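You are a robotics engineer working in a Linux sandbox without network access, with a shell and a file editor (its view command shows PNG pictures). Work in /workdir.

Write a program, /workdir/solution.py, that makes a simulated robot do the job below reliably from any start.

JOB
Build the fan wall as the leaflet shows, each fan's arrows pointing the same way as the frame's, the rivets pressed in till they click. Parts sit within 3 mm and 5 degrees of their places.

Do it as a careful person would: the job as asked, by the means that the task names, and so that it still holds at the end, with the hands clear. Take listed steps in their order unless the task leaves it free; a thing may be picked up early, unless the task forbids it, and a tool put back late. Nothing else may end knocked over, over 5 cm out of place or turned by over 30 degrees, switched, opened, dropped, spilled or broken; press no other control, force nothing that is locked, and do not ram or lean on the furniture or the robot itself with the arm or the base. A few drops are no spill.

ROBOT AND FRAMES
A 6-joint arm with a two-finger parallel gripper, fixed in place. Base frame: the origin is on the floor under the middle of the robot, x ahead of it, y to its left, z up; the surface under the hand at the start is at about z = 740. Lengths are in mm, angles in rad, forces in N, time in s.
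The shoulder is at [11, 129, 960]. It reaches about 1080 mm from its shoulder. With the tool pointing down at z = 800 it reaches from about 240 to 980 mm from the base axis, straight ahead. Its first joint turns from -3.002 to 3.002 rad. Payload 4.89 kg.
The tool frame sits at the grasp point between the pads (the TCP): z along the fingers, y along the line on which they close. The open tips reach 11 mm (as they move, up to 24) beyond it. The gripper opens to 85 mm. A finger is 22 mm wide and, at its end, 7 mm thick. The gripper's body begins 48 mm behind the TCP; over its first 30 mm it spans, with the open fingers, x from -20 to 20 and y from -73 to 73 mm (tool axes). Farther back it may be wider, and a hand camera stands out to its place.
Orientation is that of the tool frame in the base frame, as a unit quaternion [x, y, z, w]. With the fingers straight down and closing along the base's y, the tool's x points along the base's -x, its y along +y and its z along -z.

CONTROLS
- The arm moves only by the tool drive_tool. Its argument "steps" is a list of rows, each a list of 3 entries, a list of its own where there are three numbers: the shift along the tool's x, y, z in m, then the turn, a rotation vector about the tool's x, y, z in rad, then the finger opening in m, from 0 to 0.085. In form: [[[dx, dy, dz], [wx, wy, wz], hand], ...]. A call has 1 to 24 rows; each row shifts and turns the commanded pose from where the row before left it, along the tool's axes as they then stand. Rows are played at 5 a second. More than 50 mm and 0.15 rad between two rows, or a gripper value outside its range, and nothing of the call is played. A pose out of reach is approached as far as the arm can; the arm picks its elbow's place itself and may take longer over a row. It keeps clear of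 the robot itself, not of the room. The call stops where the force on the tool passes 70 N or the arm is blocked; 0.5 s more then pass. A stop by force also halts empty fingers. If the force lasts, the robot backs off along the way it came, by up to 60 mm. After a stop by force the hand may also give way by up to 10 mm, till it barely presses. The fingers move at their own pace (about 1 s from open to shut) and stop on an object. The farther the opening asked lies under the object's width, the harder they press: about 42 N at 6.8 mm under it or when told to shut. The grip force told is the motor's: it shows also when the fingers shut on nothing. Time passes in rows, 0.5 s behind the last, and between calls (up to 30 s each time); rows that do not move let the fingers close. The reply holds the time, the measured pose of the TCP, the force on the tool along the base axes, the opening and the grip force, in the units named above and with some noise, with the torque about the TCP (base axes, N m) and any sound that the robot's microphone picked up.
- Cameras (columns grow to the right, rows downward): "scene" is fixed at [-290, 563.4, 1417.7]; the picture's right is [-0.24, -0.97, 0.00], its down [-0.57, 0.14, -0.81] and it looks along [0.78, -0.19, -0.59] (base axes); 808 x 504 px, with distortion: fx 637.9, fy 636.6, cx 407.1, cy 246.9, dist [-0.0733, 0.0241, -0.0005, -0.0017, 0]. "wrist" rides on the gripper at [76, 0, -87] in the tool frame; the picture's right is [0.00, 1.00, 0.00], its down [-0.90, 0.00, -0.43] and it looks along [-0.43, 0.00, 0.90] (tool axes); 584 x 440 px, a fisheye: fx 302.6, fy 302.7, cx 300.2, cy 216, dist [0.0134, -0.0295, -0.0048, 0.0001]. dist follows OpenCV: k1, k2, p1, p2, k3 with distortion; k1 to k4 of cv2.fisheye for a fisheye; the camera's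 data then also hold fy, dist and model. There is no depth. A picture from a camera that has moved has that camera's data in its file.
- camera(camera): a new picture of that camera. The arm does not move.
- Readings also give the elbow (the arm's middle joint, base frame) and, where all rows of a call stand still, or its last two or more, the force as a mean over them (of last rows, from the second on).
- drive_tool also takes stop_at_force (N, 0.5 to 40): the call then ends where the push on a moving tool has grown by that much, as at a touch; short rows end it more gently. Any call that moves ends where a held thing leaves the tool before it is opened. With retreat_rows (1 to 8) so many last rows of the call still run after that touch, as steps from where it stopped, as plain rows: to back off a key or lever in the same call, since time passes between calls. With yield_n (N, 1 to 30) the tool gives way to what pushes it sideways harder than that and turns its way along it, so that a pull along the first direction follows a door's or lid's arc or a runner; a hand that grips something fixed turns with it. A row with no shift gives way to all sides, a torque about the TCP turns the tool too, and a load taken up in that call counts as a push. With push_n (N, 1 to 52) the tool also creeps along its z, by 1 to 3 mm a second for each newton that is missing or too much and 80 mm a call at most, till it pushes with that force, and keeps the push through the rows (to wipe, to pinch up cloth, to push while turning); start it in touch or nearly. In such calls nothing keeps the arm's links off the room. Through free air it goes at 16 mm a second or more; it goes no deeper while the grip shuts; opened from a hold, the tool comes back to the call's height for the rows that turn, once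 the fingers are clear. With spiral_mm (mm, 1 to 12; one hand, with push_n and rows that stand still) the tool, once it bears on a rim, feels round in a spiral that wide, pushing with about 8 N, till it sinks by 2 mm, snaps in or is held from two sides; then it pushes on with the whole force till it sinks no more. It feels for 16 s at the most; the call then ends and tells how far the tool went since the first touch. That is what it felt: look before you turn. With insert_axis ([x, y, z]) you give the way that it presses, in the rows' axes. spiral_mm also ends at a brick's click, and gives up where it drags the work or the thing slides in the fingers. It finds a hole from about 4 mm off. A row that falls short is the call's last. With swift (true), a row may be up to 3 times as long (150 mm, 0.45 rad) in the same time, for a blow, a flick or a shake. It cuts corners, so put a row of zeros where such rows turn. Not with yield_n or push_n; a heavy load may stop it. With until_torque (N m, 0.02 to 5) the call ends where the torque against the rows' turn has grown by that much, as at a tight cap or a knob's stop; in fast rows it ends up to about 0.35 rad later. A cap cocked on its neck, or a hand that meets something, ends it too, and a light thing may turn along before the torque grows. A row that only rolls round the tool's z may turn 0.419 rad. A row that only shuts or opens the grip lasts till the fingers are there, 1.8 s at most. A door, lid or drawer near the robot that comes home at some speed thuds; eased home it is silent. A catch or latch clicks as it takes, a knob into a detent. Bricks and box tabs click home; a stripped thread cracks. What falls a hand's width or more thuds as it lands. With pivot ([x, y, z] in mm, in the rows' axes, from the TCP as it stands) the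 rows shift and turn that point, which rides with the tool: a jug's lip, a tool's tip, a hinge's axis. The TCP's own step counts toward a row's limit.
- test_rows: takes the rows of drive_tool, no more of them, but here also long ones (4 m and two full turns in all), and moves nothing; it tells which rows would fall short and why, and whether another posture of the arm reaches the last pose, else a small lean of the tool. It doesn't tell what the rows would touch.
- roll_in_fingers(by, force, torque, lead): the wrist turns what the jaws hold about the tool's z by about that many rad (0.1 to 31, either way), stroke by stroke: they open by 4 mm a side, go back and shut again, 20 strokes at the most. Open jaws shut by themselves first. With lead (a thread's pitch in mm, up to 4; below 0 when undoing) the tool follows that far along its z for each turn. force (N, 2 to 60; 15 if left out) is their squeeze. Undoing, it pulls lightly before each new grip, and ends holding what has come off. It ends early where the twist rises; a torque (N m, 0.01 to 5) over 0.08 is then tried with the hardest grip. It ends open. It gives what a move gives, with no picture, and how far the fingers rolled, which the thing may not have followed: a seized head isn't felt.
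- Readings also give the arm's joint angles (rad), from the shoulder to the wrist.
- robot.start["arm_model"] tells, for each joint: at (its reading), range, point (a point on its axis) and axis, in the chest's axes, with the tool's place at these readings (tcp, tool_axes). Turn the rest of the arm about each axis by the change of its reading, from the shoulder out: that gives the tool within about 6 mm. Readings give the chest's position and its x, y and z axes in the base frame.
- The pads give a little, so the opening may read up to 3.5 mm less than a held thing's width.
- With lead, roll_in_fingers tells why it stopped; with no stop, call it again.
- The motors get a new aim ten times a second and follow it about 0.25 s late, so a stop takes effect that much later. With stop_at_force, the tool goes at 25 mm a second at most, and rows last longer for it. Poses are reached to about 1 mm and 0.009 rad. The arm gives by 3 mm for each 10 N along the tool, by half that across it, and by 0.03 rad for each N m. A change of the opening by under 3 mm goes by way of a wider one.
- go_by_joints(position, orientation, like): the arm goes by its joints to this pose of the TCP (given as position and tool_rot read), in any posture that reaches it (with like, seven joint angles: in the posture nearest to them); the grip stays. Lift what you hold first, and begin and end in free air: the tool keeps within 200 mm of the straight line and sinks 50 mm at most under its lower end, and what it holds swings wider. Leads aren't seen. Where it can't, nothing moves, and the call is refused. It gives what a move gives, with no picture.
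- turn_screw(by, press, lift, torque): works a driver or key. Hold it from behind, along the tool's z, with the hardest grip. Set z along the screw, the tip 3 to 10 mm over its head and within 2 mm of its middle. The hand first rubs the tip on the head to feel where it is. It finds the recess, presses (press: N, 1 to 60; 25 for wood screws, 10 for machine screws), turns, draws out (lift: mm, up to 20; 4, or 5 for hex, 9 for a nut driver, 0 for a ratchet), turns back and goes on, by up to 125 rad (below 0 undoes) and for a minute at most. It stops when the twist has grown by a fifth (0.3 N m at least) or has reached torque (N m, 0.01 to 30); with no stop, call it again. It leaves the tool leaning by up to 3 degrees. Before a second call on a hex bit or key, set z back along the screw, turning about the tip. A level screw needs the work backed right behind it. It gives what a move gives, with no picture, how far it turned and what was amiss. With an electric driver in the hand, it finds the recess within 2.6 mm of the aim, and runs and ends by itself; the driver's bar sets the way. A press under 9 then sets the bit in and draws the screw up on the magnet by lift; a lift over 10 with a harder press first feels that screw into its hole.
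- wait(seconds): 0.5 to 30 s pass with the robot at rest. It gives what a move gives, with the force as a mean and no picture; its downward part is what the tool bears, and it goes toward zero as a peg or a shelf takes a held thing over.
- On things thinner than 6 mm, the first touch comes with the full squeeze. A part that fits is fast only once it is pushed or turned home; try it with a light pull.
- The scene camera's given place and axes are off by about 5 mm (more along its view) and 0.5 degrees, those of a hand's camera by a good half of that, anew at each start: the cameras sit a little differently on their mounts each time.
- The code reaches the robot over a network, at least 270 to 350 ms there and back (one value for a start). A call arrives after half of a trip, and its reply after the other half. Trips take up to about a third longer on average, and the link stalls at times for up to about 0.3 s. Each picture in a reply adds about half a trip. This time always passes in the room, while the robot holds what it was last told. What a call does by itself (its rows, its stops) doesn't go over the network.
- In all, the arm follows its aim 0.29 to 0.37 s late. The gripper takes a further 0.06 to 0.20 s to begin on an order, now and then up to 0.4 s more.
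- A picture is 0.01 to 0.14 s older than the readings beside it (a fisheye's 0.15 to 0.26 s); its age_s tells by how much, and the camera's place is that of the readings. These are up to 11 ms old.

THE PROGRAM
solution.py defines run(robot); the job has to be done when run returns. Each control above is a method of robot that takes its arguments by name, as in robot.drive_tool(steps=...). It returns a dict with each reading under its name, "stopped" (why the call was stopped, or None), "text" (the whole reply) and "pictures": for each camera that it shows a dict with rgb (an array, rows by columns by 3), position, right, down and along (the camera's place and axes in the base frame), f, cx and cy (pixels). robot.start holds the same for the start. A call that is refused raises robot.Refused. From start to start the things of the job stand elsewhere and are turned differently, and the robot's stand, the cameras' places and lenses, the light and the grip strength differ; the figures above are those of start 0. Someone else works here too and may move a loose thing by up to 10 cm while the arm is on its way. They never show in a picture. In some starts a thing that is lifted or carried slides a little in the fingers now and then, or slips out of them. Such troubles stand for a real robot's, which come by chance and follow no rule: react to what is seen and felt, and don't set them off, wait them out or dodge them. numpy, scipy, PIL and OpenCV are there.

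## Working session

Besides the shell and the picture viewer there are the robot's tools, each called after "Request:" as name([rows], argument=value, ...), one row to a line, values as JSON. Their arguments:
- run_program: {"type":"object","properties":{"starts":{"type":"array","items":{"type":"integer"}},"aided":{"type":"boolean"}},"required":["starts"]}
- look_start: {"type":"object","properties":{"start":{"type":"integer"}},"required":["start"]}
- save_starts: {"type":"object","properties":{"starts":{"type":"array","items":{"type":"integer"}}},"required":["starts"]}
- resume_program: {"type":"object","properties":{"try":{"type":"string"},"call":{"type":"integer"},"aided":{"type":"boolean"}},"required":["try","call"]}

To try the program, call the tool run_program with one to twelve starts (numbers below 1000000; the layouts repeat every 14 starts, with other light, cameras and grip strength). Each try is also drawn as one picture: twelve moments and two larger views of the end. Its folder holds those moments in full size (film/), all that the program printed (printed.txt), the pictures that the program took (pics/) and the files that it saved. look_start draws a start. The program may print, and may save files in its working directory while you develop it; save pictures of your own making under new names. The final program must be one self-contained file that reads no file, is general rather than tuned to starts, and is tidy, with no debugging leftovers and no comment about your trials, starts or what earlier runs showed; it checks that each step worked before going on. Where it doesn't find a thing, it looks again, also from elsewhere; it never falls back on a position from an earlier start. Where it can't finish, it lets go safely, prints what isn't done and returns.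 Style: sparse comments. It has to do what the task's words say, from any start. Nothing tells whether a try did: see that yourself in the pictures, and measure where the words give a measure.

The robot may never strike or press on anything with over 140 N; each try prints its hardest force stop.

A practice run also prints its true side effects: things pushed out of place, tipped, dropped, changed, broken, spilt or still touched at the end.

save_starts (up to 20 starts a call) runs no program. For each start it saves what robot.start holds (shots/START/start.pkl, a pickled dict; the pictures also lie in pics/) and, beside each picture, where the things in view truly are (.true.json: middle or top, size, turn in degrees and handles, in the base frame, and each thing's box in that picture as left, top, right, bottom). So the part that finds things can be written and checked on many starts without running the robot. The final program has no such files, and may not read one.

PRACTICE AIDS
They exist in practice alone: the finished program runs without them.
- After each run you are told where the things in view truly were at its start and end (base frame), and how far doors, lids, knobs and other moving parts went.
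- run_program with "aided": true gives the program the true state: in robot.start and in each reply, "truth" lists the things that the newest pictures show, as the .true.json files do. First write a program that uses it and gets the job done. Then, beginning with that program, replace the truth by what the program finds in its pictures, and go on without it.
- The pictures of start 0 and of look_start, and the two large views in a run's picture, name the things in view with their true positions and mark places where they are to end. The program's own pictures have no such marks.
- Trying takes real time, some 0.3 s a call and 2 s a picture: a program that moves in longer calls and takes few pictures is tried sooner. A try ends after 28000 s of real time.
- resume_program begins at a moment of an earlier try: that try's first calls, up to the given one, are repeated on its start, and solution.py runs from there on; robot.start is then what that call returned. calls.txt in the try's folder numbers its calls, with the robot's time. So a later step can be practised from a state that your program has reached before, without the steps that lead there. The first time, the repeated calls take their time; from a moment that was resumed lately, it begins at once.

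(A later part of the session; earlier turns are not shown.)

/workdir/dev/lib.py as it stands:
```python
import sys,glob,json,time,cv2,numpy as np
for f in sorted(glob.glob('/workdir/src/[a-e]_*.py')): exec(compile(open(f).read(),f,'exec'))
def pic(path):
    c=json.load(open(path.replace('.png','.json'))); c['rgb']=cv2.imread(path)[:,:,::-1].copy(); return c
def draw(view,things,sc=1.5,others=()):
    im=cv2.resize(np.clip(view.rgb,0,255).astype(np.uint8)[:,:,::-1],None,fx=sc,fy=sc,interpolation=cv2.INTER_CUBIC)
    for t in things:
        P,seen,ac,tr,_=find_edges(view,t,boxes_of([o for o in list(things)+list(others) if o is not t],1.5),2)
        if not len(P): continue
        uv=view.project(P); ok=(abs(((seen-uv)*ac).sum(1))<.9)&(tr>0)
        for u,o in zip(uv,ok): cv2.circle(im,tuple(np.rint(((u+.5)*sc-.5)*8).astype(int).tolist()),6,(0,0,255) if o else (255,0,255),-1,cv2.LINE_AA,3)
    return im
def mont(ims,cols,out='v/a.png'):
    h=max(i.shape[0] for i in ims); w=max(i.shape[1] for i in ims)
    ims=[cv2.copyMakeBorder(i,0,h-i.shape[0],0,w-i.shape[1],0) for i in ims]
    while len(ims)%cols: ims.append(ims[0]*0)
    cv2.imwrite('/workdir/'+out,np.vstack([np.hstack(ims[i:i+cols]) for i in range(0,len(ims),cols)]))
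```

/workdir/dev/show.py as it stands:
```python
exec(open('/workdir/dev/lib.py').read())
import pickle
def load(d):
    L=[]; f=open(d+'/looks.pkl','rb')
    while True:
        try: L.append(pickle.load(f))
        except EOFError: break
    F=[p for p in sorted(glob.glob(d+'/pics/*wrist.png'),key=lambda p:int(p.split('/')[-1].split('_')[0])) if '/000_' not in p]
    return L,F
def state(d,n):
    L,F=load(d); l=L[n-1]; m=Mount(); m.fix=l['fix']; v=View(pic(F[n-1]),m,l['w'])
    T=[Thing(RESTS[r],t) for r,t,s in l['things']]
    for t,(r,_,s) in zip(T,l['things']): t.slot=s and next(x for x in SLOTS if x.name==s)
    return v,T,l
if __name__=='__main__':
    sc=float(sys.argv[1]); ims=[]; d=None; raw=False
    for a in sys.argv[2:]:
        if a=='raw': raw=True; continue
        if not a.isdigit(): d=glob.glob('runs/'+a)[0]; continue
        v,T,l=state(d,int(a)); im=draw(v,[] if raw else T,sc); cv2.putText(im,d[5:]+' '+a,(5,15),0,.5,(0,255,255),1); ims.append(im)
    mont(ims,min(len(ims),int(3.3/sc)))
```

```bash
cd /workdir; sed -n '56,68p;95,146p' runs/012_start2/log.txt | cut -c1-220; echo ------; grep -n '== guard 3' runs/012_start0/log.txt; awk '/== guard 3/{f=1} f' runs/012_start0/log.txt | cut -c1-220 | head -50
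```

```text
  look 13 t 123.6 w 58.2
  confirm fan(3) q0.97 [406.9, 718.9, 780.0] truth[0.0, -0.8, -0.0] tilt 0 moved 0.2
    3  at [406.6, 719.4, 851.8] err [-0.3, 0.5, -0.5] [1.9, -0.5, 1.3] F [-0.1, 1.4, 0.6] M [2.0, -1.0, 1.0] w 58.2
  look 14 t 127.0 w 58.2
  confirm fan(3) q0.96 [407.1, 718.7, 780.0] truth[-0.3, -0.6, -0.0] tilt 0 moved 0.3
  confirm fan(3) q0.92 [407.1, 718.8, 780.0] truth[-0.2, -0.7, -0.0] tilt 0 moved 0.1
    2  at [406.5, 719.6, 846.7] err [-0.7, 1.3, 0.0] [2.1, -0.4, 2.2] F [0.5, -0.3, -0.5] M [1.0, 2.0, -2.0] w 58.2
    1  at [406.7, 718.3, 846.5] err [-0.9, 0.7, 0.1] [2.1, -0.4, 2.2] F [1.0, -0.3, -0.9] M [1.0, -1.0, -3.0] w 58.2
    7 {'stop_at_force': 7} at [407.6, 717.4, 822.6] err [-0.4, -0.7, 0.4] [2.1, -0.4, 2.2] F [0.0, 0.5, 1.5] M [2.0, -1.0, -2.0] w 58.2
    2  at [407.4, 719.8, 819.7] err [-0.0, 0.3, -0.2] [2.1, -0.4, 2.2] F [0.1, 0.6, -0.3] M [1.0, -1.0, 1.0] w 58.2
    1  at [406.3, 718.7, 820.8] err [-0.9, -0.0, 0.4] [2.1, -0.4, 2.2] F [0.0, -0.2, 1.0] M [0.0, 1.0, -3.0] w 58.2
    1  at [407.7, 718.8, 820.9] err [0.0, 0.1, 0.8] [2.1, -0.4, 2.2] F [0.1, -0.2, 0.0] M [2.0, -2.0, -4.0] w 58.2
    1  at [407.6, 718.8, 820.8] err [0.3, 0.1, 1.0] [2.1, -0.4, 2.2] F [-1.0, 0.5, 0.4] M [1.0, 2.0, -2.0] w 58.2
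  plan fan(3) q0.98 [233.6, 779.7, 780.0] truth[-0.7, -0.6, -0.0] tilt 0 w 38 cost 0.0 z [0.0, 0.0, -1.0] None
  travel 0 short 0.0 to [233.6, 779.7, 895.4]
    10  at [233.4, 779.0, 894.7] err [-0.2, -0.6, -0.7] [-2.4, -3.2, 0.2] F [0.8, 0.0, -0.9] M [2.0, -1.0, -2.0] w 58.3
  look 17 t 185.5 w 58.3
  confirm fan(3) q0.92 [233.4, 779.3, 780.0] truth[-0.6, -0.2, 0.0] tilt 0 moved 0.4
    3  at [232.5, 778.0, 852.0] err [-0.9, -1.3, -0.4] [-1.3, -1.5, -1.1] F [-0.2, 0.7, -0.3] M [-3.0, -2.0, 0.0] w 58.3
  look 18 t 188.8 w 58.3
  confirm fan(3) q0.91 [233.4, 779.4, 780.0] truth[-0.5, -0.2, -0.0] tilt 0 moved 0.1
  confirm fan(3) q0.92 [233.4, 779.3, 780.0] truth[-0.6, -0.2, 0.0] tilt 0 moved 0.0
    2  at [234.3, 779.6, 847.1] err [-0.1, -1.0, 0.5] [-1.7, -1.7, -0.6] F [0.1, -0.2, -0.3] M [1.0, 0.0, 1.0] w 58.3
    1  at [233.1, 780.2, 845.9] err [-0.7, -0.1, -0.1] [-1.7, -1.7, -0.6] F [-0.2, 0.0, 0.2] M [-5.0, 3.0, 0.0] w 58.3
    1  at [233.3, 780.2, 847.0] err [-0.7, 0.5, 0.7] [-1.7, -1.7, -0.6] F [-0.7, 0.2, 0.3] M [1.0, 1.0, -1.0] w 58.3
    1  at [233.3, 779.5, 846.1] err [-0.8, 0.3, 0.1] [-1.7, -1.7, -0.6] F [0.0, 0.7, 0.3] M [2.0, 1.0, -2.0] w 58.3
    6 {'stop_at_force': 7} at [234.5, 779.9, 823.3] err [0.3, 0.9, 1.0] [-1.7, -1.7, -0.6] F [0.1, -0.8, 0.7] M [0.0, -2.0, -3.0] w 58.3
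    2  at [233.5, 778.5, 820.4] err [0.3, 0.1, 1.0] [-1.7, -1.7, -0.6] F [0.5, 0.3, -1.0] M [0.0, -4.0, -1.0] w 58.3
    1  at [233.3, 779.5, 819.3] err [0.2, 0.5, -0.1] [-1.7, -1.7, -0.6] F [-0.3, -0.1, 0.5] M [-3.0, 5.0, 6.0] w 58.3
    5 {'stop_at_force': 25} at [232.2, 779.5, 839.4] err [-0.9, 0.5, 0.0] [-1.7, -1.7, -0.6] F [-0.4, -1.0, -1.9] M [0.0, 0.0, 2.0] w 38.0
  travel 0 short 0.0 to [586.9, 491.7, 924.1]
   >> ['heard: thud', 'stopped in row 9: the held thing left the tool; the commanded pose is now the measured one']
    24  at [268.7, 749.0, 949.6] err [-217.1, 175.2, 0.2] [0.6, 6.8, -2248.8] F [1.2, -0.6, 0.3] M [7.0, 10.0, -1.0] w 0.0
!! stopped in row 9: the held thing left the tool; the commanded pose is now the measured one
    2  at [266.7, 749.9, 986.0] err [-2.0, 1.1, 1.4] [0.0, 0.0, -2.7] F [0.1, -0.2, -0.4] M [-3.0, -1.0, -5.0] w 0.0
  travel 0 short 0.0 to [269.8, 770.8, 975.3]
    9  at [269.4, 771.6, 976.3] err [-0.4, 0.8, 1.0] [1.0, -0.6, -4.2] F [0.9, -0.5, -0.3] M [3.0, 0.0, 2.0] w 60.4
  look 19 t 215.1 w 60.4
  travel 0 short 0.0 to [121.6, 669.7, 920.1]
    8  at [121.5, 669.4, 920.4] err [-0.1, -0.3, 0.3] [-2.1, -0.0, -1.7] F [0.3, -0.3, 0.6] M [0.0, 2.0, -4.0] w 60.4
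  look 20 t 219.4 w 60.4
  travel 0 short 0.0 to [52.5, 819.1, 890.2]
    8  at [52.0, 818.5, 891.7] err [-0.5, -0.7, 1.5] [-1.3, 1.1, -2.3] F [-0.3, 0.1, 1.0] M [1.0, 2.0, 1.0] w 60.4
  look 21 t 223.8 w 60.4
  travel 0 short 0.0 to [235.8, 791.5, 978.0]
    19  at [235.9, 792.9, 979.7] err [0.1, 1.4, 1.7] [2.0, -0.6, 2.4] F [0.3, -0.7, 0.0] M [1.0, -4.0, 1.0] w 60.4
  look 22 t 230.2 w 60.4
  confirm frame(0) q0.93 [578.1, 484.3, 786.7] truth[0.8, -1.1, 0.3] tilt 0 moved 1.2
  confirm fan(3) q0.83 [357.6, 625.1, 780.0] truth[0.3, -0.9, 0.0] tilt 0 moved 0.1
  stock fan(8) q0.86 [297.4, 835.4, 759.0] truth[0.4, -0.3, 0.0] tilt 90
== fan 2
  plan fan(3) q0.92 [357.6, 625.1, 780.0] truth[0.3, -0.9, 0.0] tilt 0 w 38 cost 0.0 z [0.0, -0.0, -1.0] None
  travel 0 short 0.0 to [357.6, 625.1, 895.4]
    7  at [357.8, 626.7, 895.0] err [0.2, 1.5, -0.3] [-5.3, 3.6, -2.9] F [0.6, 0.2, 0.4] M [2.0, -2.0, 0.0] w 58.3
  look 23 t 249.2 w 58.3
  confirm fan(3) q0.99 [357.8, 624.8, 780.0] truth[0.0, -0.6, 0.1] tilt 0 moved 0.4
    3  at [357.9, 626.2, 852.3] err [0.1, 1.4, 0.0] [-5.1, 3.6, 2.3] F [-0.8, 0.4, -0.5] M [1.0, 2.0, 0.0] w 58.3
  look 24 t 252.6 w 58.3
  confirm fan(3) q0.91 [357.7, 624.7, 780.0] truth[0.2, -0.5, 0.1] tilt 0 moved 0.2
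  confirm fan(3) q0.92 [357.7, 624.7, 779.9] truth[0.1, -0.6, 0.1] tilt 0 moved 0.1
    2  at [358.0, 624.1, 846.6] err [0.3, 0.7, 0.4] [-5.0, 3.7, 1.5] F [-0.2, -0.7, 0.4] M [-2.0, 3.0, 2.0] w 58.3
    7 {'stop_at_force': 7} at [356.8, 624.8, 822.1] err [-0.5, 0.7, 0.2] [-5.0, 3.7, 1.5] F [-0.4, -0.1, 0.6] M [0.0, -1.0, 0.0] w 58.3
    2  at [358.0, 624.8, 820.2] err [-0.1, 0.7, 0.1] [-5.0, 3.7, 1.5] F [-0.2, 0.2, -0.1] M [1.0, 0.0, -2.0] w 58.3
    5 {'stop_at_force': 25} at [357.6, 624.7, 840.9] err [-0.5, 0.6, 0.8] [-5.0, 3.7, 1.5] F [0.1, 0.3, -2.2] M [0.0, -3.0, 1.0] w 38.0
  travel 0 short 0.0 to [586.2, 493.1, 925.1]
------
258:== guard 3
295:== guard 3
328:== guard 3
== guard 3
  plan guard(5) q0.78 [766.9, 228.4, 794.5] truth[-0.1, 0.2, -0.4] tilt 0 w 5 cost 0.0 z [0.0, 0.0, -1.0] None
  travel 0 short 0.0 to [766.9, 228.4, 927.6]
    22  at [766.2, 228.4, 928.6] err [-0.6, 0.1, 1.0] [-0.1, 0.0, -2.0] F [-0.7, -0.3, 1.2] M [3.0, -1.0, 1.0] w 24.2
  look 39 t 450.9 w 24.2
  confirm guard(5) q0.86 [767.4, 227.9, 794.5] truth[-0.6, 0.6, -0.4] tilt 0 moved 0.7
    3  at [766.0, 228.7, 885.4] err [-1.4, 0.8, 0.8] [-2.0, 0.4, -6.3] F [-0.3, -0.4, -0.8] M [2.0, 2.0, -3.0] w 24.2
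  look 40 t 454.2 w 24.2
  confirm guard(5) q0.78 [766.8, 228.2, 794.5] truth[0.0, 0.3, -0.4] tilt 0 moved 0.7
  confirm guard(5) q0.79 [767.2, 228.0, 794.5] truth[-0.4, 0.5, -0.4] tilt 0 moved 0.5
    2  at [768.0, 228.1, 879.1] err [-0.5, 0.9, 1.4] [-2.0, 0.4, -3.8] F [-0.1, 0.8, 0.2] M [0.0, 2.0, 1.0] w 24.2
    7 {'stop_at_force': 7} at [768.1, 225.8, 854.5] err [0.4, -1.3, 1.3] [-2.0, 0.4, -3.8] F [1.2, 0.0, -0.3] M [0.0, 2.0, 1.0] w 24.2
    2  at [767.5, 228.4, 852.3] err [0.6, -1.0, 1.0] [-2.0, 0.4, -1.8] F [0.5, 0.0, -0.6] M [3.0, -4.0, -1.0] w 24.2
    5 {'stop_at_force': 25} at [765.4, 228.6, 872.0] err [-1.5, -0.8, 0.7] [-2.0, 0.4, -3.8] F [-0.3, -1.0, 0.0] M [0.0, 0.0, 2.0] w 4.5
  travel 0 short 0.0 to [507.1, 342.4, 963.7]
   >> ['stopped in row 8: the held thing left the tool; the commanded pose is now the measured one']
    24  at [739.0, 242.4, 977.1] err [219.6, -94.7, 0.8] [1.6, 2.5, -2336.1] F [0.4, -0.1, -0.5] M [0.0, 3.0, 2.0] w 0.2
!! stopped in row 8: the held thing left the tool; the commanded pose is now the measured one
    2  at [740.2, 242.1, 1013.0] err [1.2, -0.2, 0.9] [-0.1, -4.0, -4.0] F [-0.8, 0.4, 0.3] M [2.0, -2.0, -2.0] w 0.2
  travel 0 short 0.0 to [778.5, 193.6, 975.3]
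    12  at [777.6, 193.2, 975.9] err [-0.9, -0.4, 0.6] [-1.7, -2.6, -1.4] F [-0.1, -0.2, 0.3] M [2.0, 0.0, -1.0] w 60.5
  look 41 t 476.2 w 60.5
  travel 0 short 0.0 to [616.2, 269.9, 920.1]
    8  at [617.3, 268.9, 919.4] err [1.2, -1.1, -0.7] [1.8, -4.2, 1.1] F [0.0, 0.6, 0.5] M [3.0, 1.0, -1.0] w 60.5
  look 42 t 480.4 w 60.5
  travel 0 short 0.0 to [709.8, 405.3, 890.2]
    8  at [711.2, 403.9, 890.9] err [1.4, -1.3, 0.6] [1.4, 1.3, 0.0] F [-0.4, 0.5, 0.2] M [0.0, 0.0, -4.0] w 60.5
  look 43 t 484.9 w 60.5
  travel 0 short 0.0 to [779.1, 233.3, 978.0]
    19  at [780.4, 233.5, 979.7] err [1.4, 0.3, 1.7] [-0.9, -2.3, -5.0] F [-0.4, -0.4, 0.5] M [0.0, 1.0, -1.0] w 60.5
  look 44 t 491.6 w 60.5
  confirm frame(0) q0.92 [499.6, 482.5, 787.5] truth[0.2, -0.9, -0.4] tilt 0 moved 0.8
  confirm rack(4) q0.94 [767.2, 228.4, 749.6] truth[-0.4, 0.1, -0.5] tilt 0 moved 0.4
  confirm holder(6) q0.98 [661.9, 166.4, 753.1] truth[-0.1, 0.1, -0.0] tilt 0 moved 0.1
  confirm rivet(7) q0.80 [894.9, 368.7, 748.5] truth[-1.0, 0.8, -0.5] tilt 90 moved 0.3
  confirm rivet(7) q0.76 [717.5, 411.1, 748.5] truth[0.4, 0.4, -0.5] tilt 90 moved 0.2
  stock guard(10) q0.10 [851.3, 125.5, 742.5] truth[-83.5, 98.0, 51.5] tilt 6
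== guard 3
  travel 0 short 0.0 to [776.7, -167.4, 1144.2]
    18  at [775.4, -169.2, 1144.4] err [-1.2, -1.8, 0.2] [1.7, 3.3, -0.2] F [0.4, -0.1, -0.1] M [-1.0, -1.0, 2.0] w 60.5
  look 45 t 505.2 w 60.5
  travel 0 short 0.0 to [795.1, 36.6, 1144.2]
    6  at [794.5, 36.7, 1144.7] err [-0.6, -0.0, 0.4] [-1.7, -2.7, -2.1] F [-0.9, 0.8, -0.5] M [0.0, -1.0, -2.0] w 60.5
  look 46 t 510.8 w 60.5
  travel 0 short 0.0 to [756.5, 237.9, 1144.2]
    6  at [755.9, 237.7, 1142.5] err [-0.6, -0.2, -1.7] [-3.9, -3.4, 1.8] F [-0.6, 0.9, 0.4] M [0.0, 0.0, 0.0] w 60.5
  look 47 t 514.8 w 60.5
  travel 0 short 0.0 to [663.9, 420.7, 1144.2]
    6  at [663.1, 420.0, 1144.5] err [-0.9, -0.7, 0.2] [-4.5, -1.5, 0.2] F [0.4, -0.5, -0.2] M [1.0, -1.0, -2.0] w 60.5
  look 48 t 518.8 w 60.5
```

```bash
cd /workdir; grep -n '== fan 3' runs/012_start2/log.txt | head -5; awk '/== fan 3/{f++} f>=1&&f<=4' runs/012_start2/log.txt | cut -c1-200 | grep -v "^    [123]  at" | head -70; python dev/show.py 1.1 012_start0 raw 41 42 43 44
```

```text
163:== fan 3
190:== fan 3
202:== fan 3
239:== fan 3
262:== fan 3
== fan 3
  plan fan(8) q0.86 [297.4, 835.4, 759.0] truth[0.4, -0.3, 0.1] tilt 90 w 80 cost 3.2 z [-0.4, 0.4, -0.9] [117.0, 797.1, 791.3]
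  travel 0 short 0.0 to [327.1, 805.6, 831.8]
    24  at [364.7, 761.3, 883.8] err [0.3, 0.6, 0.5] [-2.7, -0.4, 0.5] F [0.0, 0.0, -0.6] M [-3.0, -2.0, 1.0] w 85.3
    8  at [326.6, 806.8, 831.1] err [-0.5, 1.2, -0.7] [-3.0, 3.3, 1.5] F [0.0, -0.3, -0.9] M [2.0, -3.0, 2.0] w 85.3
  look 27 t 299.9 w 85.3
  confirm fan(8) q1.00 [297.4, 835.1, 759.0] truth[0.5, 0.0, 0.1] tilt 90 moved 0.3
  look 28 t 303.2 w 85.3
  confirm fan(8) q1.00 [297.5, 835.0, 759.0] truth[0.3, 0.1, 0.1] tilt 90 moved 0.1
  confirm fan(8) q1.00 [297.5, 835.0, 759.0] truth[0.4, 0.1, 0.1] tilt 90 moved 0.0
    7 {'stop_at_force': 7} at [301.4, 831.2, 768.0] err [-0.6, 0.4, -0.4] [-2.8, 2.6, 5.7] F [0.1, -0.4, 0.1] M [0.0, 1.0, 1.0] w 85.3
    5 {'stop_at_force': 25} at [300.1, 831.9, 786.3] err [-1.0, 0.5, -0.3] [-3.0, 1.1, -1.1] F [0.1, -0.2, -1.4] M [-2.0, 0.0, 1.0] w 80.0
  travel 0 short 0.0 to [108.6, 799.3, 820.5]
    24  at [107.6, 799.9, 821.1] err [-1.0, 0.6, 0.5] [-1.5, 3.2, -2.1] F [0.3, 0.3, -1.2] M [0.0, 2.0, -1.0] w 80.0
  look 29 t 325.5 w 80.0
  hold 1 fan(8) q0.96 [117.3, 797.3, 816.8] truth[-1.5, 0.8, 0.3] tilt 90 shift [-0.6, 0.0, 0.8] [0.7, -6.4, -2.3]
    7 {'stop_at_force': 4} at [107.9, 799.7, 787.7] err [-0.4, 0.9, 0.5] [0.6, 0.3, -3.2] F [0.0, 0.3, -1.9] M [2.0, 3.0, 1.0] w 80.0
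!! no table under the part
== fan 3
!! fan 3 is out of reach
  travel 0 short 0.0 to [300.4, 832.1, 793.6]
    24  at [299.9, 832.3, 793.2] err [-0.4, 0.3, -0.5] [1.8, 1.3, -1.1] F [0.8, 0.2, -2.6] M [-2.0, 0.0, -1.0] w 80.0
  look 30 t 339.3 w 80.0
  hold 1 fan(8) q0.78 [296.6, 835.2, 783.7] truth[0.2, -0.1, 0.4] tilt 90 shift [0.3, -0.0, -0.4] [-0.1, -1.7, 0.3]
    7 {'stop_at_force': 4} at [300.5, 832.8, 768.0] err [-0.5, 0.9, 7.0] [-1.3, 0.8, -1.0] F [1.0, 0.0, -1.4] M [3.0, 3.0, -1.0] w 80.0
    2 {'stop_at_force': 4} at [300.5, 832.3, 767.7] err [-0.5, 0.4, 6.7] [-2.2, -1.4, -0.4] F [-0.1, -0.4, 0.0] M [-7.0, 1.0, 1.0] w 80.0
== fan 3
  plan fan(8) q0.86 [297.5, 835.0, 759.0] truth[-0.6, 0.1, 25.1] tilt 90 w 80 cost 3.2 z [-0.4, 0.4, -0.9] [117.0, 797.1, 791.3]
  travel 0 short 0.0 to [327.1, 805.2, 831.8]
  look 31 t 353.3 w 85.1
  confirm fan(8) q0.91 [297.5, 834.6, 759.0] truth[0.3, -0.4, 0.0] tilt 90 moved 0.4
  look 32 t 356.6 w 85.1
  confirm fan(8) q1.00 [297.8, 834.7, 759.0] truth[-0.0, -0.6, 0.1] tilt 90 moved 0.4
  confirm fan(8) q0.95 [297.7, 834.7, 759.0] truth[0.2, -0.5, 0.1] tilt 90 moved 0.2
    6 {'stop_at_force': 7} at [301.0, 830.2, 770.0] err [-0.1, 0.2, 0.0] [-3.3, 1.9, -0.2] F [0.4, 0.3, 0.8] M [-1.0, 5.0, -1.0] w 85.1
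    5 {'stop_at_force': 25} at [300.4, 831.3, 786.0] err [-0.6, -0.0, -0.7] [-1.5, 1.1, -0.7] F [0.7, -0.2, -1.8] M [3.0, 1.0, 0.0] w 79.9
  travel 0 short 0.0 to [109.9, 799.0, 821.0]
   >> ['heard: thud']
    24  at [109.3, 801.6, 841.1] err [-0.6, 2.6, 20.1] [-2.1, -17.6, 3.4] F [-0.4, 0.1, 48.3] M [-60.0, -40.0, -32.0] w 3.7
  look 33 t 379.8 w 0.2
!! the fan has slipped out
  travel 0 short 0.0 to [146.7, 798.7, 975.3]
    17  at [147.9, 799.5, 971.5] err [1.1, 0.8, -3.8] [3.2, -0.3, -1.7] F [0.1, -1.6, 0.2] M [-1.0, 0.0, 0.0] w 60.9
  look 34 t 391.6 w 60.9
  travel 0 short 0.0 to [16.2, 675.7, 920.1]
    8  at [16.4, 675.2, 916.8] err [0.1, -0.5, -3.3] [-3.9, 3.0, -0.5] F [0.3, -0.3, -0.2] M [0.0, 0.0, 2.0] w 60.9
  look 35 t 395.8 w 60.9
  travel 0 short 0.0 to [-75.5, 812.4, 890.2]
    8  at [-74.8, 811.9, 888.0] err [0.6, -0.6, -2.2] [-4.2, 2.9, -3.0] F [-0.9, -0.4, -0.2] M [0.0, -5.0, -2.0] w 60.9
  look 36 t 400.2 w 60.9
  travel 0 short 0.0 to [110.0, 813.8, 978.0]
    19  at [109.8, 814.1, 973.0] err [-0.2, 0.4, -4.9] [-1.0, 3.1, -1.4] F [0.4, 0.2, -0.8] M [-3.0, -2.0, -3.0] w 60.9
  look 37 t 406.9 w 60.9
  confirm frame(0) q0.85 [577.9, 484.9, 786.7] truth[2.0, -1.8, 0.3] tilt 0 moved 2.1
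  stock fan(9) q0.92 [119.8, 806.8, 780.0] truth[-0.0, -0.7, 0.0] tilt 90
== fan 3
  plan fan(9) q0.92 [119.8, 806.8, 780.0] truth[-0.0, -0.7, 0.0] tilt 90 w 38 cost 1.5 z [0.0, 0.0, -1.0] [117.0, 797.1, 780.0]
  travel 0 short 0.0 to [119.8, 806.8, 874.4]
    6  at [119.9, 806.1, 871.1] err [0.1, -0.7, -3.3] [-0.4, 7.2, -0.4] F [0.0, -0.1, 0.3] M [-3.0, 2.0, -2.0] w 58.1
  look 38 t 426.5 w 58.1
  confirm fan(9) q0.86 [119.6, 806.3, 780.0] truth[0.2, -0.2, 0.0] tilt 90 moved 0.5
  look 39 t 429.9 w 58.1
  confirm fan(9) q1.00 [119.9, 806.7, 780.0] truth[-0.1, -0.6, 0.0] tilt 90 moved 0.5
  confirm fan(9) q0.88 [119.8, 806.7, 780.0] truth[-0.0, -0.6, 0.1] tilt 90 moved 0.1
    6 {'stop_at_force': 7} at [119.3, 806.6, 800.1] err [-1.1, -0.4, -2.9] [-2.0, 6.0, 3.1] F [0.4, 0.2, -0.8] M [1.0, 1.0, 1.0] w 58.1
    5 {'stop_at_force': 25} at [120.5, 806.3, 818.3] err [-0.4, -0.7, -3.9] [-2.0, 6.0, 3.1] F [-0.4, -1.0, -1.0] M [-1.0, -3.0, -2.0] w 38.0
  travel 0 short 0.0 to [117.1, 797.6, 824.7]
  look 40 t 442.5 w 38.0
  hold 1 fan(9) q0.80 [116.8, 796.6, 800.4] truth[-0.0, -0.5, 1.6] tilt 90 shift [-0.9, 0.1, 1.3] [2.4, 6.0, 0.4]
    7 {'stop_at_force': 4} at [116.1, 797.2, 799.6] err [-0.9, -0.5, 3.4] [-6.0, 7.5, -0.8] F [0.9, 0.0, 0.1] M [1.0, -3.0, -1.0] w 38.0
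```

View /workdir/v/a.png

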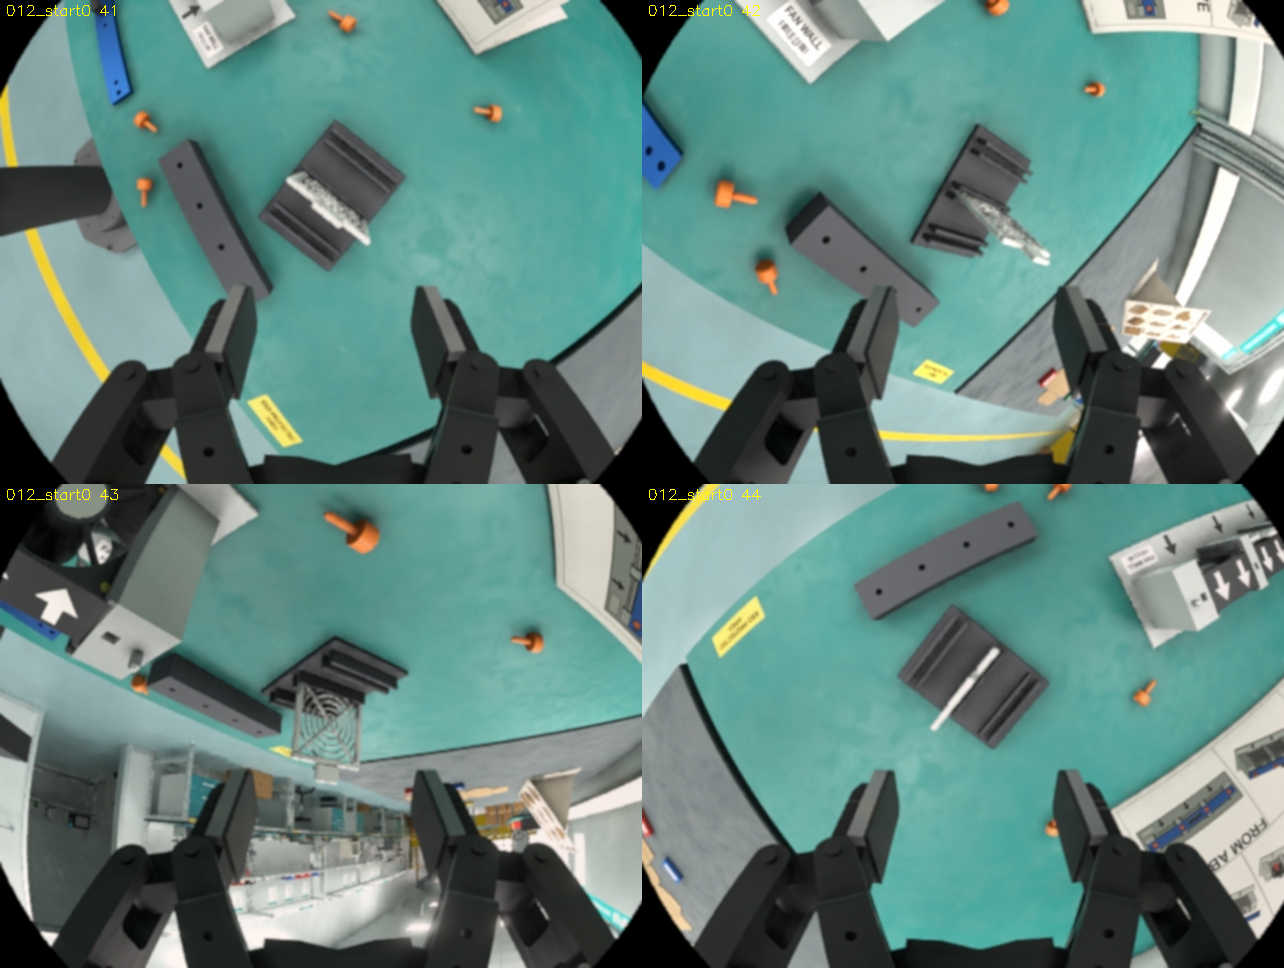

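Request:
run_program(starts=[1,3,4,5], aided=true)

```text
start 1: the program ran to its end; ended at 429 s after 200 calls; force stops 0; side effects: fw fan2 is still touched; picture: runs/013_start1/film.png
truly, at the start (base frame, mm): fan frame middle [460.0, 620.0, 787.0], turned 134.0 degrees; bay fan middle [526.0, 755.0, 780.0], turned 28.0 degrees; finger guard middle [694.0, 499.0, 794.0], turned -58.0 degrees; bay fan middle [263.0, 873.0, 780.0], turned -1.0 degrees; finger guard middle [732.0, 523.0, 794.0], turned -58.0 degrees; bay fan middle [394.0, 961.0, 780.0], turned -166.0 degrees; finger guard middle [770.0, 547.0, 794.0], turned -58.0 degrees; top rail middle [415.0, 509.0, 758.0], turned -40.0 degrees; push rivet middle [922.0, 545.0, 748.0], turned 173.0 degrees; push rivet middle [582.0, 645.0, 748.0], turned -64.0 degrees; push rivet middle [621.0, 452.0, 748.0], turned 39.0 degrees; push rivet middle [710.0, 390.0, 748.0], turned -27.0 degrees
truly, at the end (base frame, mm): fan frame middle [460.0, 620.0, 787.0], turned 134.0 degrees; bay fan middle [520.0, 541.0, 784.0], turned 135.0 degrees; finger guard middle [694.0, 499.0, 794.0], turned -58.0 degrees; bay fan middle [452.0, 611.0, 784.0], turned 134.0 degrees; finger guard middle [732.0, 523.0, 794.0], turned -58.0 degrees; bay fan middle [-6.0, 732.0, 1107.0], turned -77.0 degrees; finger guard middle [770.0, 547.0, 794.0], turned -58.0 degrees; top rail middle [415.0, 509.0, 758.0], turned -40.0 degrees; push rivet middle [922.0, 545.0, 748.0], turned 173.0 degrees; push rivet middle [582.0, 645.0, 748.0], turned -64.0 degrees; push rivet middle [621.0, 452.0, 748.0], turned 39.0 degrees; push rivet middle [710.0, 390.0, 748.0], turned -27.0 degrees
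fan 3 the fan is not where it was
fan 3 no fan can be taken
fan 3 no fan can be taken
Not done: fan 3, guard 1, guard 2, guard 3, the top rail, rivet 1, rivet 2, rivet 3, rivet 4

start 3: the program ran to its end; ended at 404 s after 189 calls; force stops 0; side effects: fw fan0 is still touched; picture: runs/013_start3/film.png
truly, at the start (base frame, mm): fan frame middle [554.0, 512.0, 787.0], turned -45.0 degrees; bay fan middle [493.0, 855.0, 780.0], turned -15.0 degrees; finger guard middle [761.0, 291.0, 794.0], turned -32.0 degrees; bay fan middle [269.0, 595.0, 780.0], turned 39.0 degrees; finger guard middle [785.0, 330.0, 794.0], turned -32.0 degrees; bay fan middle [369.0, 737.0, 780.0], turned 136.0 degrees; finger guard middle [809.0, 368.0, 794.0], turned -32.0 degrees; top rail middle [430.0, 417.0, 758.0], turned 138.0 degrees; push rivet middle [956.0, 425.0, 748.0], turned 157.0 degrees; push rivet middle [829.0, 467.0, 748.0], turned -116.0 degrees; push rivet middle [804.0, 175.0, 748.0], turned -51.0 degrees; push rivet middle [572.0, 273.0, 748.0], turned 178.0 degrees; rivet holder middle [697.0, 202.0, 753.0], turned -45.0 degrees; guard rack middle [785.0, 330.0, 749.0], turned -32.0 degrees
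truly, at the end (base frame, mm): fan frame middle [554.0, 512.0, 787.0], turned -45.0 degrees; bay fan middle [114.0, 735.0, 1103.0], turned -86.0 degrees; finger guard middle [761.0, 291.0, 794.0], turned -32.0 degrees; finger guard middle [785.0, 330.0, 794.0], turned -32.0 degrees; bay fan middle [563.0, 521.0, 784.0], turned -45.0 degrees; finger guard middle [809.0, 368.0, 794.0], turned -32.0 degrees; top rail middle [430.0, 417.0, 758.0], turned 138.0 degrees; push rivet middle [956.0, 425.0, 748.0], turned 157.0 degrees; push rivet middle [829.0, 467.0, 748.0], turned -116.0 degrees; push rivet middle [804.0, 175.0, 748.0], turned -51.0 degrees; push rivet middle [572.0, 273.0, 748.0], turned 178.0 degrees
fan 3 the fan is not where it was
fan 3 no fan can be taken
fan 3 no fan can be taken
Not done: fan 3, guard 1, guard 2, guard 3, the top rail, rivet 1, rivet 2, rivet 3, rivet 4

start 4: the program ran to its end; ended at 1177 s after 620 calls; force stops 0; side effects: none; picture: runs/013_start4/film.png
truly, at the start (base frame, mm): fan frame middle [501.0, 522.0, 787.0], turned -28.0 degrees; bay fan middle [383.0, 750.0, 780.0], turned 132.0 degrees; finger guard middle [869.0, 278.0, 794.0], turned -21.0 degrees; bay fan middle [227.0, 622.0, 780.0], turned 156.0 degrees; finger guard middle [886.0, 320.0, 794.0], turned -21.0 degrees; bay fan middle [302.0, 706.0, 780.0], turned 68.0 degrees; finger guard middle [902.0, 362.0, 794.0], turned -21.0 degrees; top rail middle [410.0, 391.0, 758.0], turned -39.0 degrees; push rivet middle [922.0, 164.0, 748.0], turned 151.0 degrees; push rivet middle [767.0, 23.0, 748.0], turned 50.0 degrees; push rivet middle [653.0, 277.0, 748.0], turned 157.0 degrees; push rivet middle [621.0, 113.0,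 748.0], turned 126.0 degrees
truly, at the end (base frame, mm): fan frame middle [501.0, 523.0, 787.0], turned -27.0 degrees; bay fan middle [507.0, 533.0, 784.0], turned -27.0 degrees; finger guard middle [581.0, 465.0, 792.0], turned 153.0 degrees; bay fan middle [419.0, 579.0, 784.0], turned -27.0 degrees; finger guard middle [408.0, 555.0, 792.0], turned -27.0 degrees; bay fan middle [594.0, 489.0, 784.0], turned -27.0 degrees; finger guard middle [495.0, 510.0, 792.0], turned -27.0 degrees; top rail middle [507.0, 534.0, 843.0], turned -27.0 degrees; push rivet middle [550.0, 511.0, 831.0], turned 157.0 degrees; push rivet middle [376.0, 601.0, 831.0], turned 149.0 degrees; push rivet middle [463.0, 556.0, 831.0], turned 137.0 degrees; push rivet middle [637.0, 466.0, 831.0], turned -101.0 degrees; leaflet middle [745.0, 673.0, 873.0], turned -40.0 degrees
guard 1 stopped in row 14: the held thing left the tool; t
the top rail stopped in row 7: the held thing left the tool; th
rivet 3 the rivet is not where it was
rivet 3 the rivet is not where it was
rivet 4 the rivet is not where it was

start 5: the program ran to its end; ended at 448 s after 248 calls; force stops 0; side effects: fw fan2 is still touched; picture: runs/013_start5/film.png
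truly, at the start (base frame, mm): fan frame middle [510.0, 683.0, 787.0], turned -36.0 degrees; bay fan middle [172.0, 882.0, 780.0], turned 179.0 degrees; finger guard middle [735.0, 328.0, 794.0], turned -36.0 degrees; bay fan middle [153.0, 740.0, 780.0], turned -180.0 degrees; finger guard middle [761.0, 364.0, 794.0], turned -36.0 degrees; bay fan middle [367.0, 915.0, 780.0], turned -60.0 degrees; finger guard middle [787.0, 401.0, 794.0], turned -36.0 degrees; top rail middle [378.0, 541.0, 758.0], turned -47.0 degrees; push rivet middle [505.0, 511.0, 748.0], turned 44.0 degrees; push rivet middle [602.0, 443.0, 748.0], turned -2.0 degrees; push rivet middle [689.0, 471.0, 748.0], turned 5.0 degrees; push rivet middle [552.0, 326.0, 748.0], turned 95.0 degrees; rivet holder middle [661.0, 308.0, 753.0], turned -45.0 degrees; guard rack middle [761.0, 364.0, 749.0], turned -36.0 degrees
truly, at the end (base frame, mm): fan frame middle [510.0, 683.0, 787.0], turned -36.0 degrees; bay fan middle [518.0, 693.0, 784.0], turned -36.0 degrees; finger guard middle [735.0, 328.0, 794.0], turned -36.0 degrees; bay fan middle [438.0, 752.0, 784.0], turned -36.0 degrees; finger guard middle [761.0, 364.0, 794.0], turned -36.0 degrees; bay fan middle [601.0, 630.0, 877.0], turned -37.0 degrees; finger guard middle [787.0, 401.0, 794.0], turned -36.0 degrees; top rail middle [378.0, 541.0, 758.0], turned -47.0 degrees; push rivet middle [505.0, 511.0, 748.0], turned 44.0 degrees; push rivet middle [602.0, 443.0, 748.0], turned -2.0 degrees; push rivet middle [689.0, 471.0, 748.0], turned 5.0 degrees; push rivet middle [552.0, 326.0, 748.0], turned 95.0 degrees; leaflet middle [743.0, 787.0, 873.0], turned -38.0 degrees; guard rack middle [761.0, 364.0, 749.0], turned -36.0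 degrees; rivet holder middle [661.0, 308.0, 753.0], turned -45.0 degrees
fan 3 fan 3 jams
fan 3 the fan is not where it was
fan 3 fan 3 jams
Not done: fan 3, guard 1, guard 2, guard 3, the top rail, rivet 1, rivet 2, rivet 3, rivet 4
```

```bash
cd /workdir; for s in 1 3 5; do echo "#### $s"; awk '/== fan 3/{f++} f>=1' runs/013_start$s/log.txt | cut -c1-200 | grep -v -E "^    [0-9]+  at|travel|look|stock (rivet|guard|rack|holder|top)|confirm (rivet|guard|rack|holder|top|leaf)" | head -34; done
```

```text
#### 1
== fan 3
  plan fan(3) q0.98 [395.0, 961.5, 780.0] truth[0.0, -0.6, 0.0] tilt 0 w 80 cost 3.2 z [-0.2, 0.7, -0.7] [206.4, 767.6, 780.0]
  confirm fan(3) q0.91 [394.3, 961.6, 780.0] truth[0.7, -0.7, 0.1] tilt 0 moved 0.7
  confirm fan(3) q0.79 [394.6, 961.5, 780.0] truth[0.4, -0.6, 0.1] tilt 0 moved 0.3
  confirm fan(3) q0.85 [394.5, 961.5, 780.0] truth[0.5, -0.6, 0.1] tilt 0 moved 0.1
    6 {'stop_at_force': 7} at [395.1, 955.4, 788.1] err [-0.4, 0.7, -0.2] [3.4, 4.0, 0.8] F [-0.2, 0.0, 0.5] M [-2.0, 0.0, -3.0] w 85.0
    5 {'stop_at_force': 25} at [396.4, 954.6, 806.6] err [0.6, -0.2, 0.4] [2.9, 2.1, 1.8] F [0.7, -0.5, -1.2] M [1.0, 3.0, -3.0] w 80.3
  hold 1 fan(3) q0.74 [207.0, 765.0, 805.9] truth[0.0, 1.8, 0.2] tilt 0 shift [-0.8, -0.3, -0.5] [-1.6, -40.3, -1.0]
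    7 {'stop_at_force': 4} at [207.3, 762.5, 786.8] err [-0.3, -0.2, 9.0] [-2.5, 1.0, 0.8] F [-0.6, 0.6, -1.0] M [-1.0, -9.0, -4.0] w 80.3
    3 {'stop_at_force': 4} at [207.3, 762.5, 786.8] err [-0.3, -0.2, 9.0] [-2.5, 1.0, 0.8] F [-0.5, 0.0, 0.7] M [-5.0, -8.0, -4.0] w 80.3
== fan 3
  plan fan(3) q0.98 [206.4, 767.6, 780.0] truth[0.7, -0.7, 26.1] tilt 0 w 38 cost 0.0 z [0.0, 0.0, -1.0] None
  confirm fan(3) q0.08 [208.4, 767.0, 780.0] truth[-3.4, 0.9, 85.1] tilt 48 moved 2.1
!! the fan is not where it was
  confirm frame(0) q0.67 [461.9, 619.3, 787.0] truth[-0.9, 0.6, 0.1] tilt 0 moved 0.6
  confirm fan(3) q0.03 [211.3, 766.1, 780.0] truth[-4.2, 2.9, 165.1] tilt 30 moved 5.1
  stock fan(8) q0.17 [220.8, 799.7, 759.0] truth[-13.8, -30.7, 186.1] tilt 30
== fan 3
  confirm frame(0) q0.60 [461.6, 619.2, 787.0] truth[-0.6, 0.6, 0.2] tilt 0 moved 0.3
  stock fan(9) q0.18 [714.3, 395.4, 780.0] truth[-193.3, 145.4, 4.2] tilt 0
!! no fan can be taken
== fan 3
  confirm frame(0) q0.58 [461.6, 619.3, 786.9] truth[-0.6, 0.6, 0.2] tilt 0 moved 0.1
  stock fan(8) q0.09 [714.1, 394.8, 759.0] truth[-193.1, 146.1, 25.1] tilt 0
!! no fan can be taken
#### 3
== fan 3
  plan fan(3) q0.97 [493.2, 855.0, 780.0] truth[0.6, 0.4, 0.0] tilt 0 w 80 cost 3.2 z [0.1, 0.3, -1.0] [261.6, 786.8, 780.0]
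  confirm fan(3) q0.96 [493.9, 855.1, 779.9] truth[-0.2, 0.3, 0.1] tilt 0 moved 0.7
  confirm fan(3) q0.89 [494.1, 855.5, 779.9] truth[-0.4, -0.0, 0.1] tilt 0 moved 0.5
  confirm fan(3) q0.92 [494.1, 855.4, 779.8] truth[-0.3, 0.0, 0.2] tilt 0 moved 0.1
    7 {'stop_at_force': 7} at [492.8, 852.5, 790.2] err [-0.5, 0.1, -1.1] [-0.6, -0.6, 1.9] F [-0.3, 0.2, 0.1] M [0.0, -1.0, -1.0] w 85.0
    5 {'stop_at_force': 25} at [492.8, 853.0, 808.7] err [-0.5, 0.4, -0.6] [0.6, -2.2, 1.7] F [0.6, 0.0, -2.1] M [-4.0, 3.0, 1.0] w 80.0
  hold 1 fan(3) q0.90 [262.7, 789.9, 804.1] truth[-1.0, -0.5, 0.9] tilt 0 shift [-1.8, -0.4, 1.2] [-1.4, -0.0, 1.8]
    7 {'stop_at_force': 4} at [259.9, 781.9, 790.1] err [0.4, 0.6, 7.3] [0.5, 0.6, 3.0] F [0.9, -0.1, -2.4] M [-3.0, 3.0, 2.0] w 80.0
    2 {'stop_at_force': 4} at [259.9, 782.0, 789.9] err [0.3, 0.6, 7.1] [1.7, -1.0, 2.8] F [-0.4, 1.4, -1.3] M [-5.0, -2.0, 1.0] w 80.0
== fan 3
  plan fan(3) q0.97 [261.6, 786.8, 780.0] truth[0.2, 2.6, 25.0] tilt 0 w 38 cost 0.0 z [0.0, 0.0, -1.0] None
  confirm fan(3) q0.07 [260.7, 784.6, 780.0] truth[1.1, 1.8, 83.0] tilt 15 moved 2.3
!! the fan is not where it was
  confirm frame(0) q0.59 [554.4, 512.8, 786.7] truth[0.3, -0.4, 0.3] tilt 0 moved 0.8
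  confirm fan(3) q0.03 [266.6, 787.0, 780.0] truth[-3.9, 7.4, 166.0] tilt 25 moved 5.1
  stock fan(9) q0.13 [291.7, 806.5, 780.0] truth[-28.9, -12.1, 166.0] tilt 25
== fan 3
  confirm frame(0) q0.60 [554.8, 512.2, 786.7] truth[0.0, 0.3, 0.3] tilt 0 moved 0.7
  stock fan(3) q0.11 [813.5, 5.4, 780.0] truth[-249.7, 516.0, 4.0] tilt 0
!! no fan can be taken
== fan 3
  confirm frame(0) q0.61 [554.7, 512.2, 786.7] truth[0.1, 0.3, 0.2] tilt 0 moved 0.1
  stock fan(3) q0.13 [832.8, -27.2, 780.0] truth[-268.9, 548.6, 4.0] tilt 0
!! no fan can be taken
#### 5
== fan 3
  plan fan(3) q0.98 [367.2, 915.9, 780.0] truth[-0.0, -0.2, -0.0] tilt 0 w 38 cost 0.0 z [-0.2, 0.4, -0.9] None
  confirm fan(3) q0.95 [367.1, 915.8, 780.0] truth[0.1, -0.1, -0.0] tilt 0 moved 0.2
  confirm fan(3) q0.88 [366.8, 915.8, 780.0] truth[0.3, -0.1, -0.0] tilt 0 moved 0.2
  confirm fan(3) q0.92 [366.9, 915.8, 779.9] truth[0.2, -0.1, 0.0] tilt 0 moved 0.1
    6 {'stop_at_force': 7} at [372.9, 906.8, 818.5] err [0.6, -0.0, -0.3] [4.2, 0.3, -2.1] F [-0.4, 0.0, 0.2] M [-4.0, 0.0, 3.0] w 58.3
    5 {'stop_at_force': 25} at [371.6, 908.3, 839.0] err [0.7, 0.4, 0.2] [4.2, 0.3, -2.1] F [-0.2, -0.4, -2.3] M [-3.0, 0.0, 0.0] w 38.0
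  hold 1 fan(3) q0.88 [596.3, 636.9, 882.2] truth[1.8, -0.2, 0.7] tilt 0 shift [0.6, -0.4, 1.0] [-3.6, 30.6, 1.2]
  confirm frame(0) q1.00 [509.6, 684.1, 786.6] truth[0.5, -0.4, 0.4] tilt 0 moved 0.1
    4 {'stop_at_force': 7} at [603.1, 629.9, 902.8] err [0.6, 0.3, 6.9] [1.9, 1.0, -1.5] F [-0.4, -0.5, 0.2] M [-3.0, -6.0, 2.0] w 38.0
    2 {'stop_at_force': 7} at [602.7, 629.6, 902.3] err [0.2, 0.0, 6.4] [4.3, -4.4, -1.9] F [0.3, 0.2, -1.7] M [3.0, -3.0, -2.0] w 38.0
  entry (0, 0) False left 79.0
    4 {'stop_at_force': 7} at [604.1, 629.5, 901.6] err [-0.2, 0.2, 6.2] [2.5, -3.8, -1.5] F [0.3, 0.7, -1.0] M [4.0, -2.0, 0.0] w 38.0
    2 {'stop_at_force': 7} at [603.7, 629.8, 901.1] err [-0.5, 0.5, 5.6] [2.5, -3.8, -1.5] F [0.2, 0.6, -0.4] M [2.0, -1.0, 1.0] w 38.0
  entry (1.5, 0) False left 77.8
    4 {'stop_at_force': 7} at [600.6, 631.4, 900.4] err [-0.8, -0.1, 4.6] [2.1, -12.3, 0.1] F [-0.4, 0.2, 0.4] M [-6.0, -4.0, 1.0] w 38.0
    2 {'stop_at_force': 7} at [601.1, 631.1, 900.4] err [-0.3, -0.4, 4.6] [-0.0, -5.0, -1.3] F [-0.5, 1.1, -0.1] M [5.0, -9.0, -5.0] w 38.0
  entry (-1.5, 0) False left 77.1
    4 {'stop_at_force': 7} at [603.5, 631.7, 900.4] err [-1.0, -0.0, 4.4] [-0.0, -5.0, -1.3] F [0.2, -1.0, 0.3] M [-2.0, -9.0, 0.0] w 38.0
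    2 {'stop_at_force': 7} at [603.3, 631.9, 900.2] err [-1.2, 0.2, 4.1] [-3.1, -8.1, -1.1] F [-0.1, 0.2, 1.3] M [-3.0, -3.0, 3.0] w 38.0
  entry (0, 1.5) False left 76.9
    4 {'stop_at_force': 7} at [602.1, 629.2, 900.4] err [-0.1, 0.3, 4.6] [4.2, 0.2, -0.0] F [-0.5, 0.2, -0.1] M [-1.0, -6.0, -1.0] w 38.0
    2 {'stop_at_force': 7} at [602.0, 629.0, 900.3] err [-0.2, 0.1, 4.5] [5.9, -0.8, 0.2] F [-1.4, 2.2, 5.5] M [-6.0, -1.0, 5.0] w 38.0
  entry (0, -1.5) True left 77.0
    21 {'stop_at_force': 10} at [600.0, 631.3, 891.4] err [-2.3, 2.5, 77.6] [7.9, 5.2, -0.0] F [-0.2, 0.3, -2.0] M [0.0, -2.0, -1.0] w 38.0
    19 {'stop_at_force': 10} at [599.4, 632.2, 887.6] err [-2.9, 3.4, 73.8] [6.3, 1.6, -2.1] F [1.1, 0.4, -2.9] M [0.0, -1.0, 2.0] w 38.0
    18 {'stop_at_force': 10} at [600.1, 631.5, 885.9] err [-2.1, 2.6, 72.1] [6.3, 1.6, -2.1] F [0.4, -0.2, -2.9] M [1.0, 1.0, -3.0] w 38.0
    17 {'stop_at_force': 10} at [600.1, 632.0, 883.7] err [-2.2, 3.2, 69.9] [6.3, 1.6, -2.1] F [-0.4, 0.7, -1.0] M [0.0, -1.0, -1.0] w 38.0
    17 {'stop_at_force': 10} at [599.5, 631.8, 882.0] err [-2.7, 2.9, 68.2] [6.3, 1.6, -2.1] F [0.6, 0.2, -1.2] M [-1.0, 3.0, 0.0] w 38.0
    16 {'stop_at_force': 10} at [599.1, 632.2, 880.2] err [-3.2, 3.3, 66.4] [6.3, 1.6, -2.1] F [0.4, 0.4, -1.0] M [2.0, 1.0, 0.0] w 38.0
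  seated, left 56.9 0
    8 {'stop_at_force': 30} at [600.0, 630.8, 908.4] err [-2.3, 1.9, 4.6] [6.3, 1.6, -2.1] F [1.3, -0.1, -2.1] M [2.0, -3.0, 1.0] w 38.0
!! fan 3 jams
  hold 27 fan(3) q0.23 [357.7, 928.0, 800.5] truth[10.4, -16.4, 18.4] tilt 39 shift [3.9, -0.1, 14.0] [-0.9, -7.8, 1.8]
```

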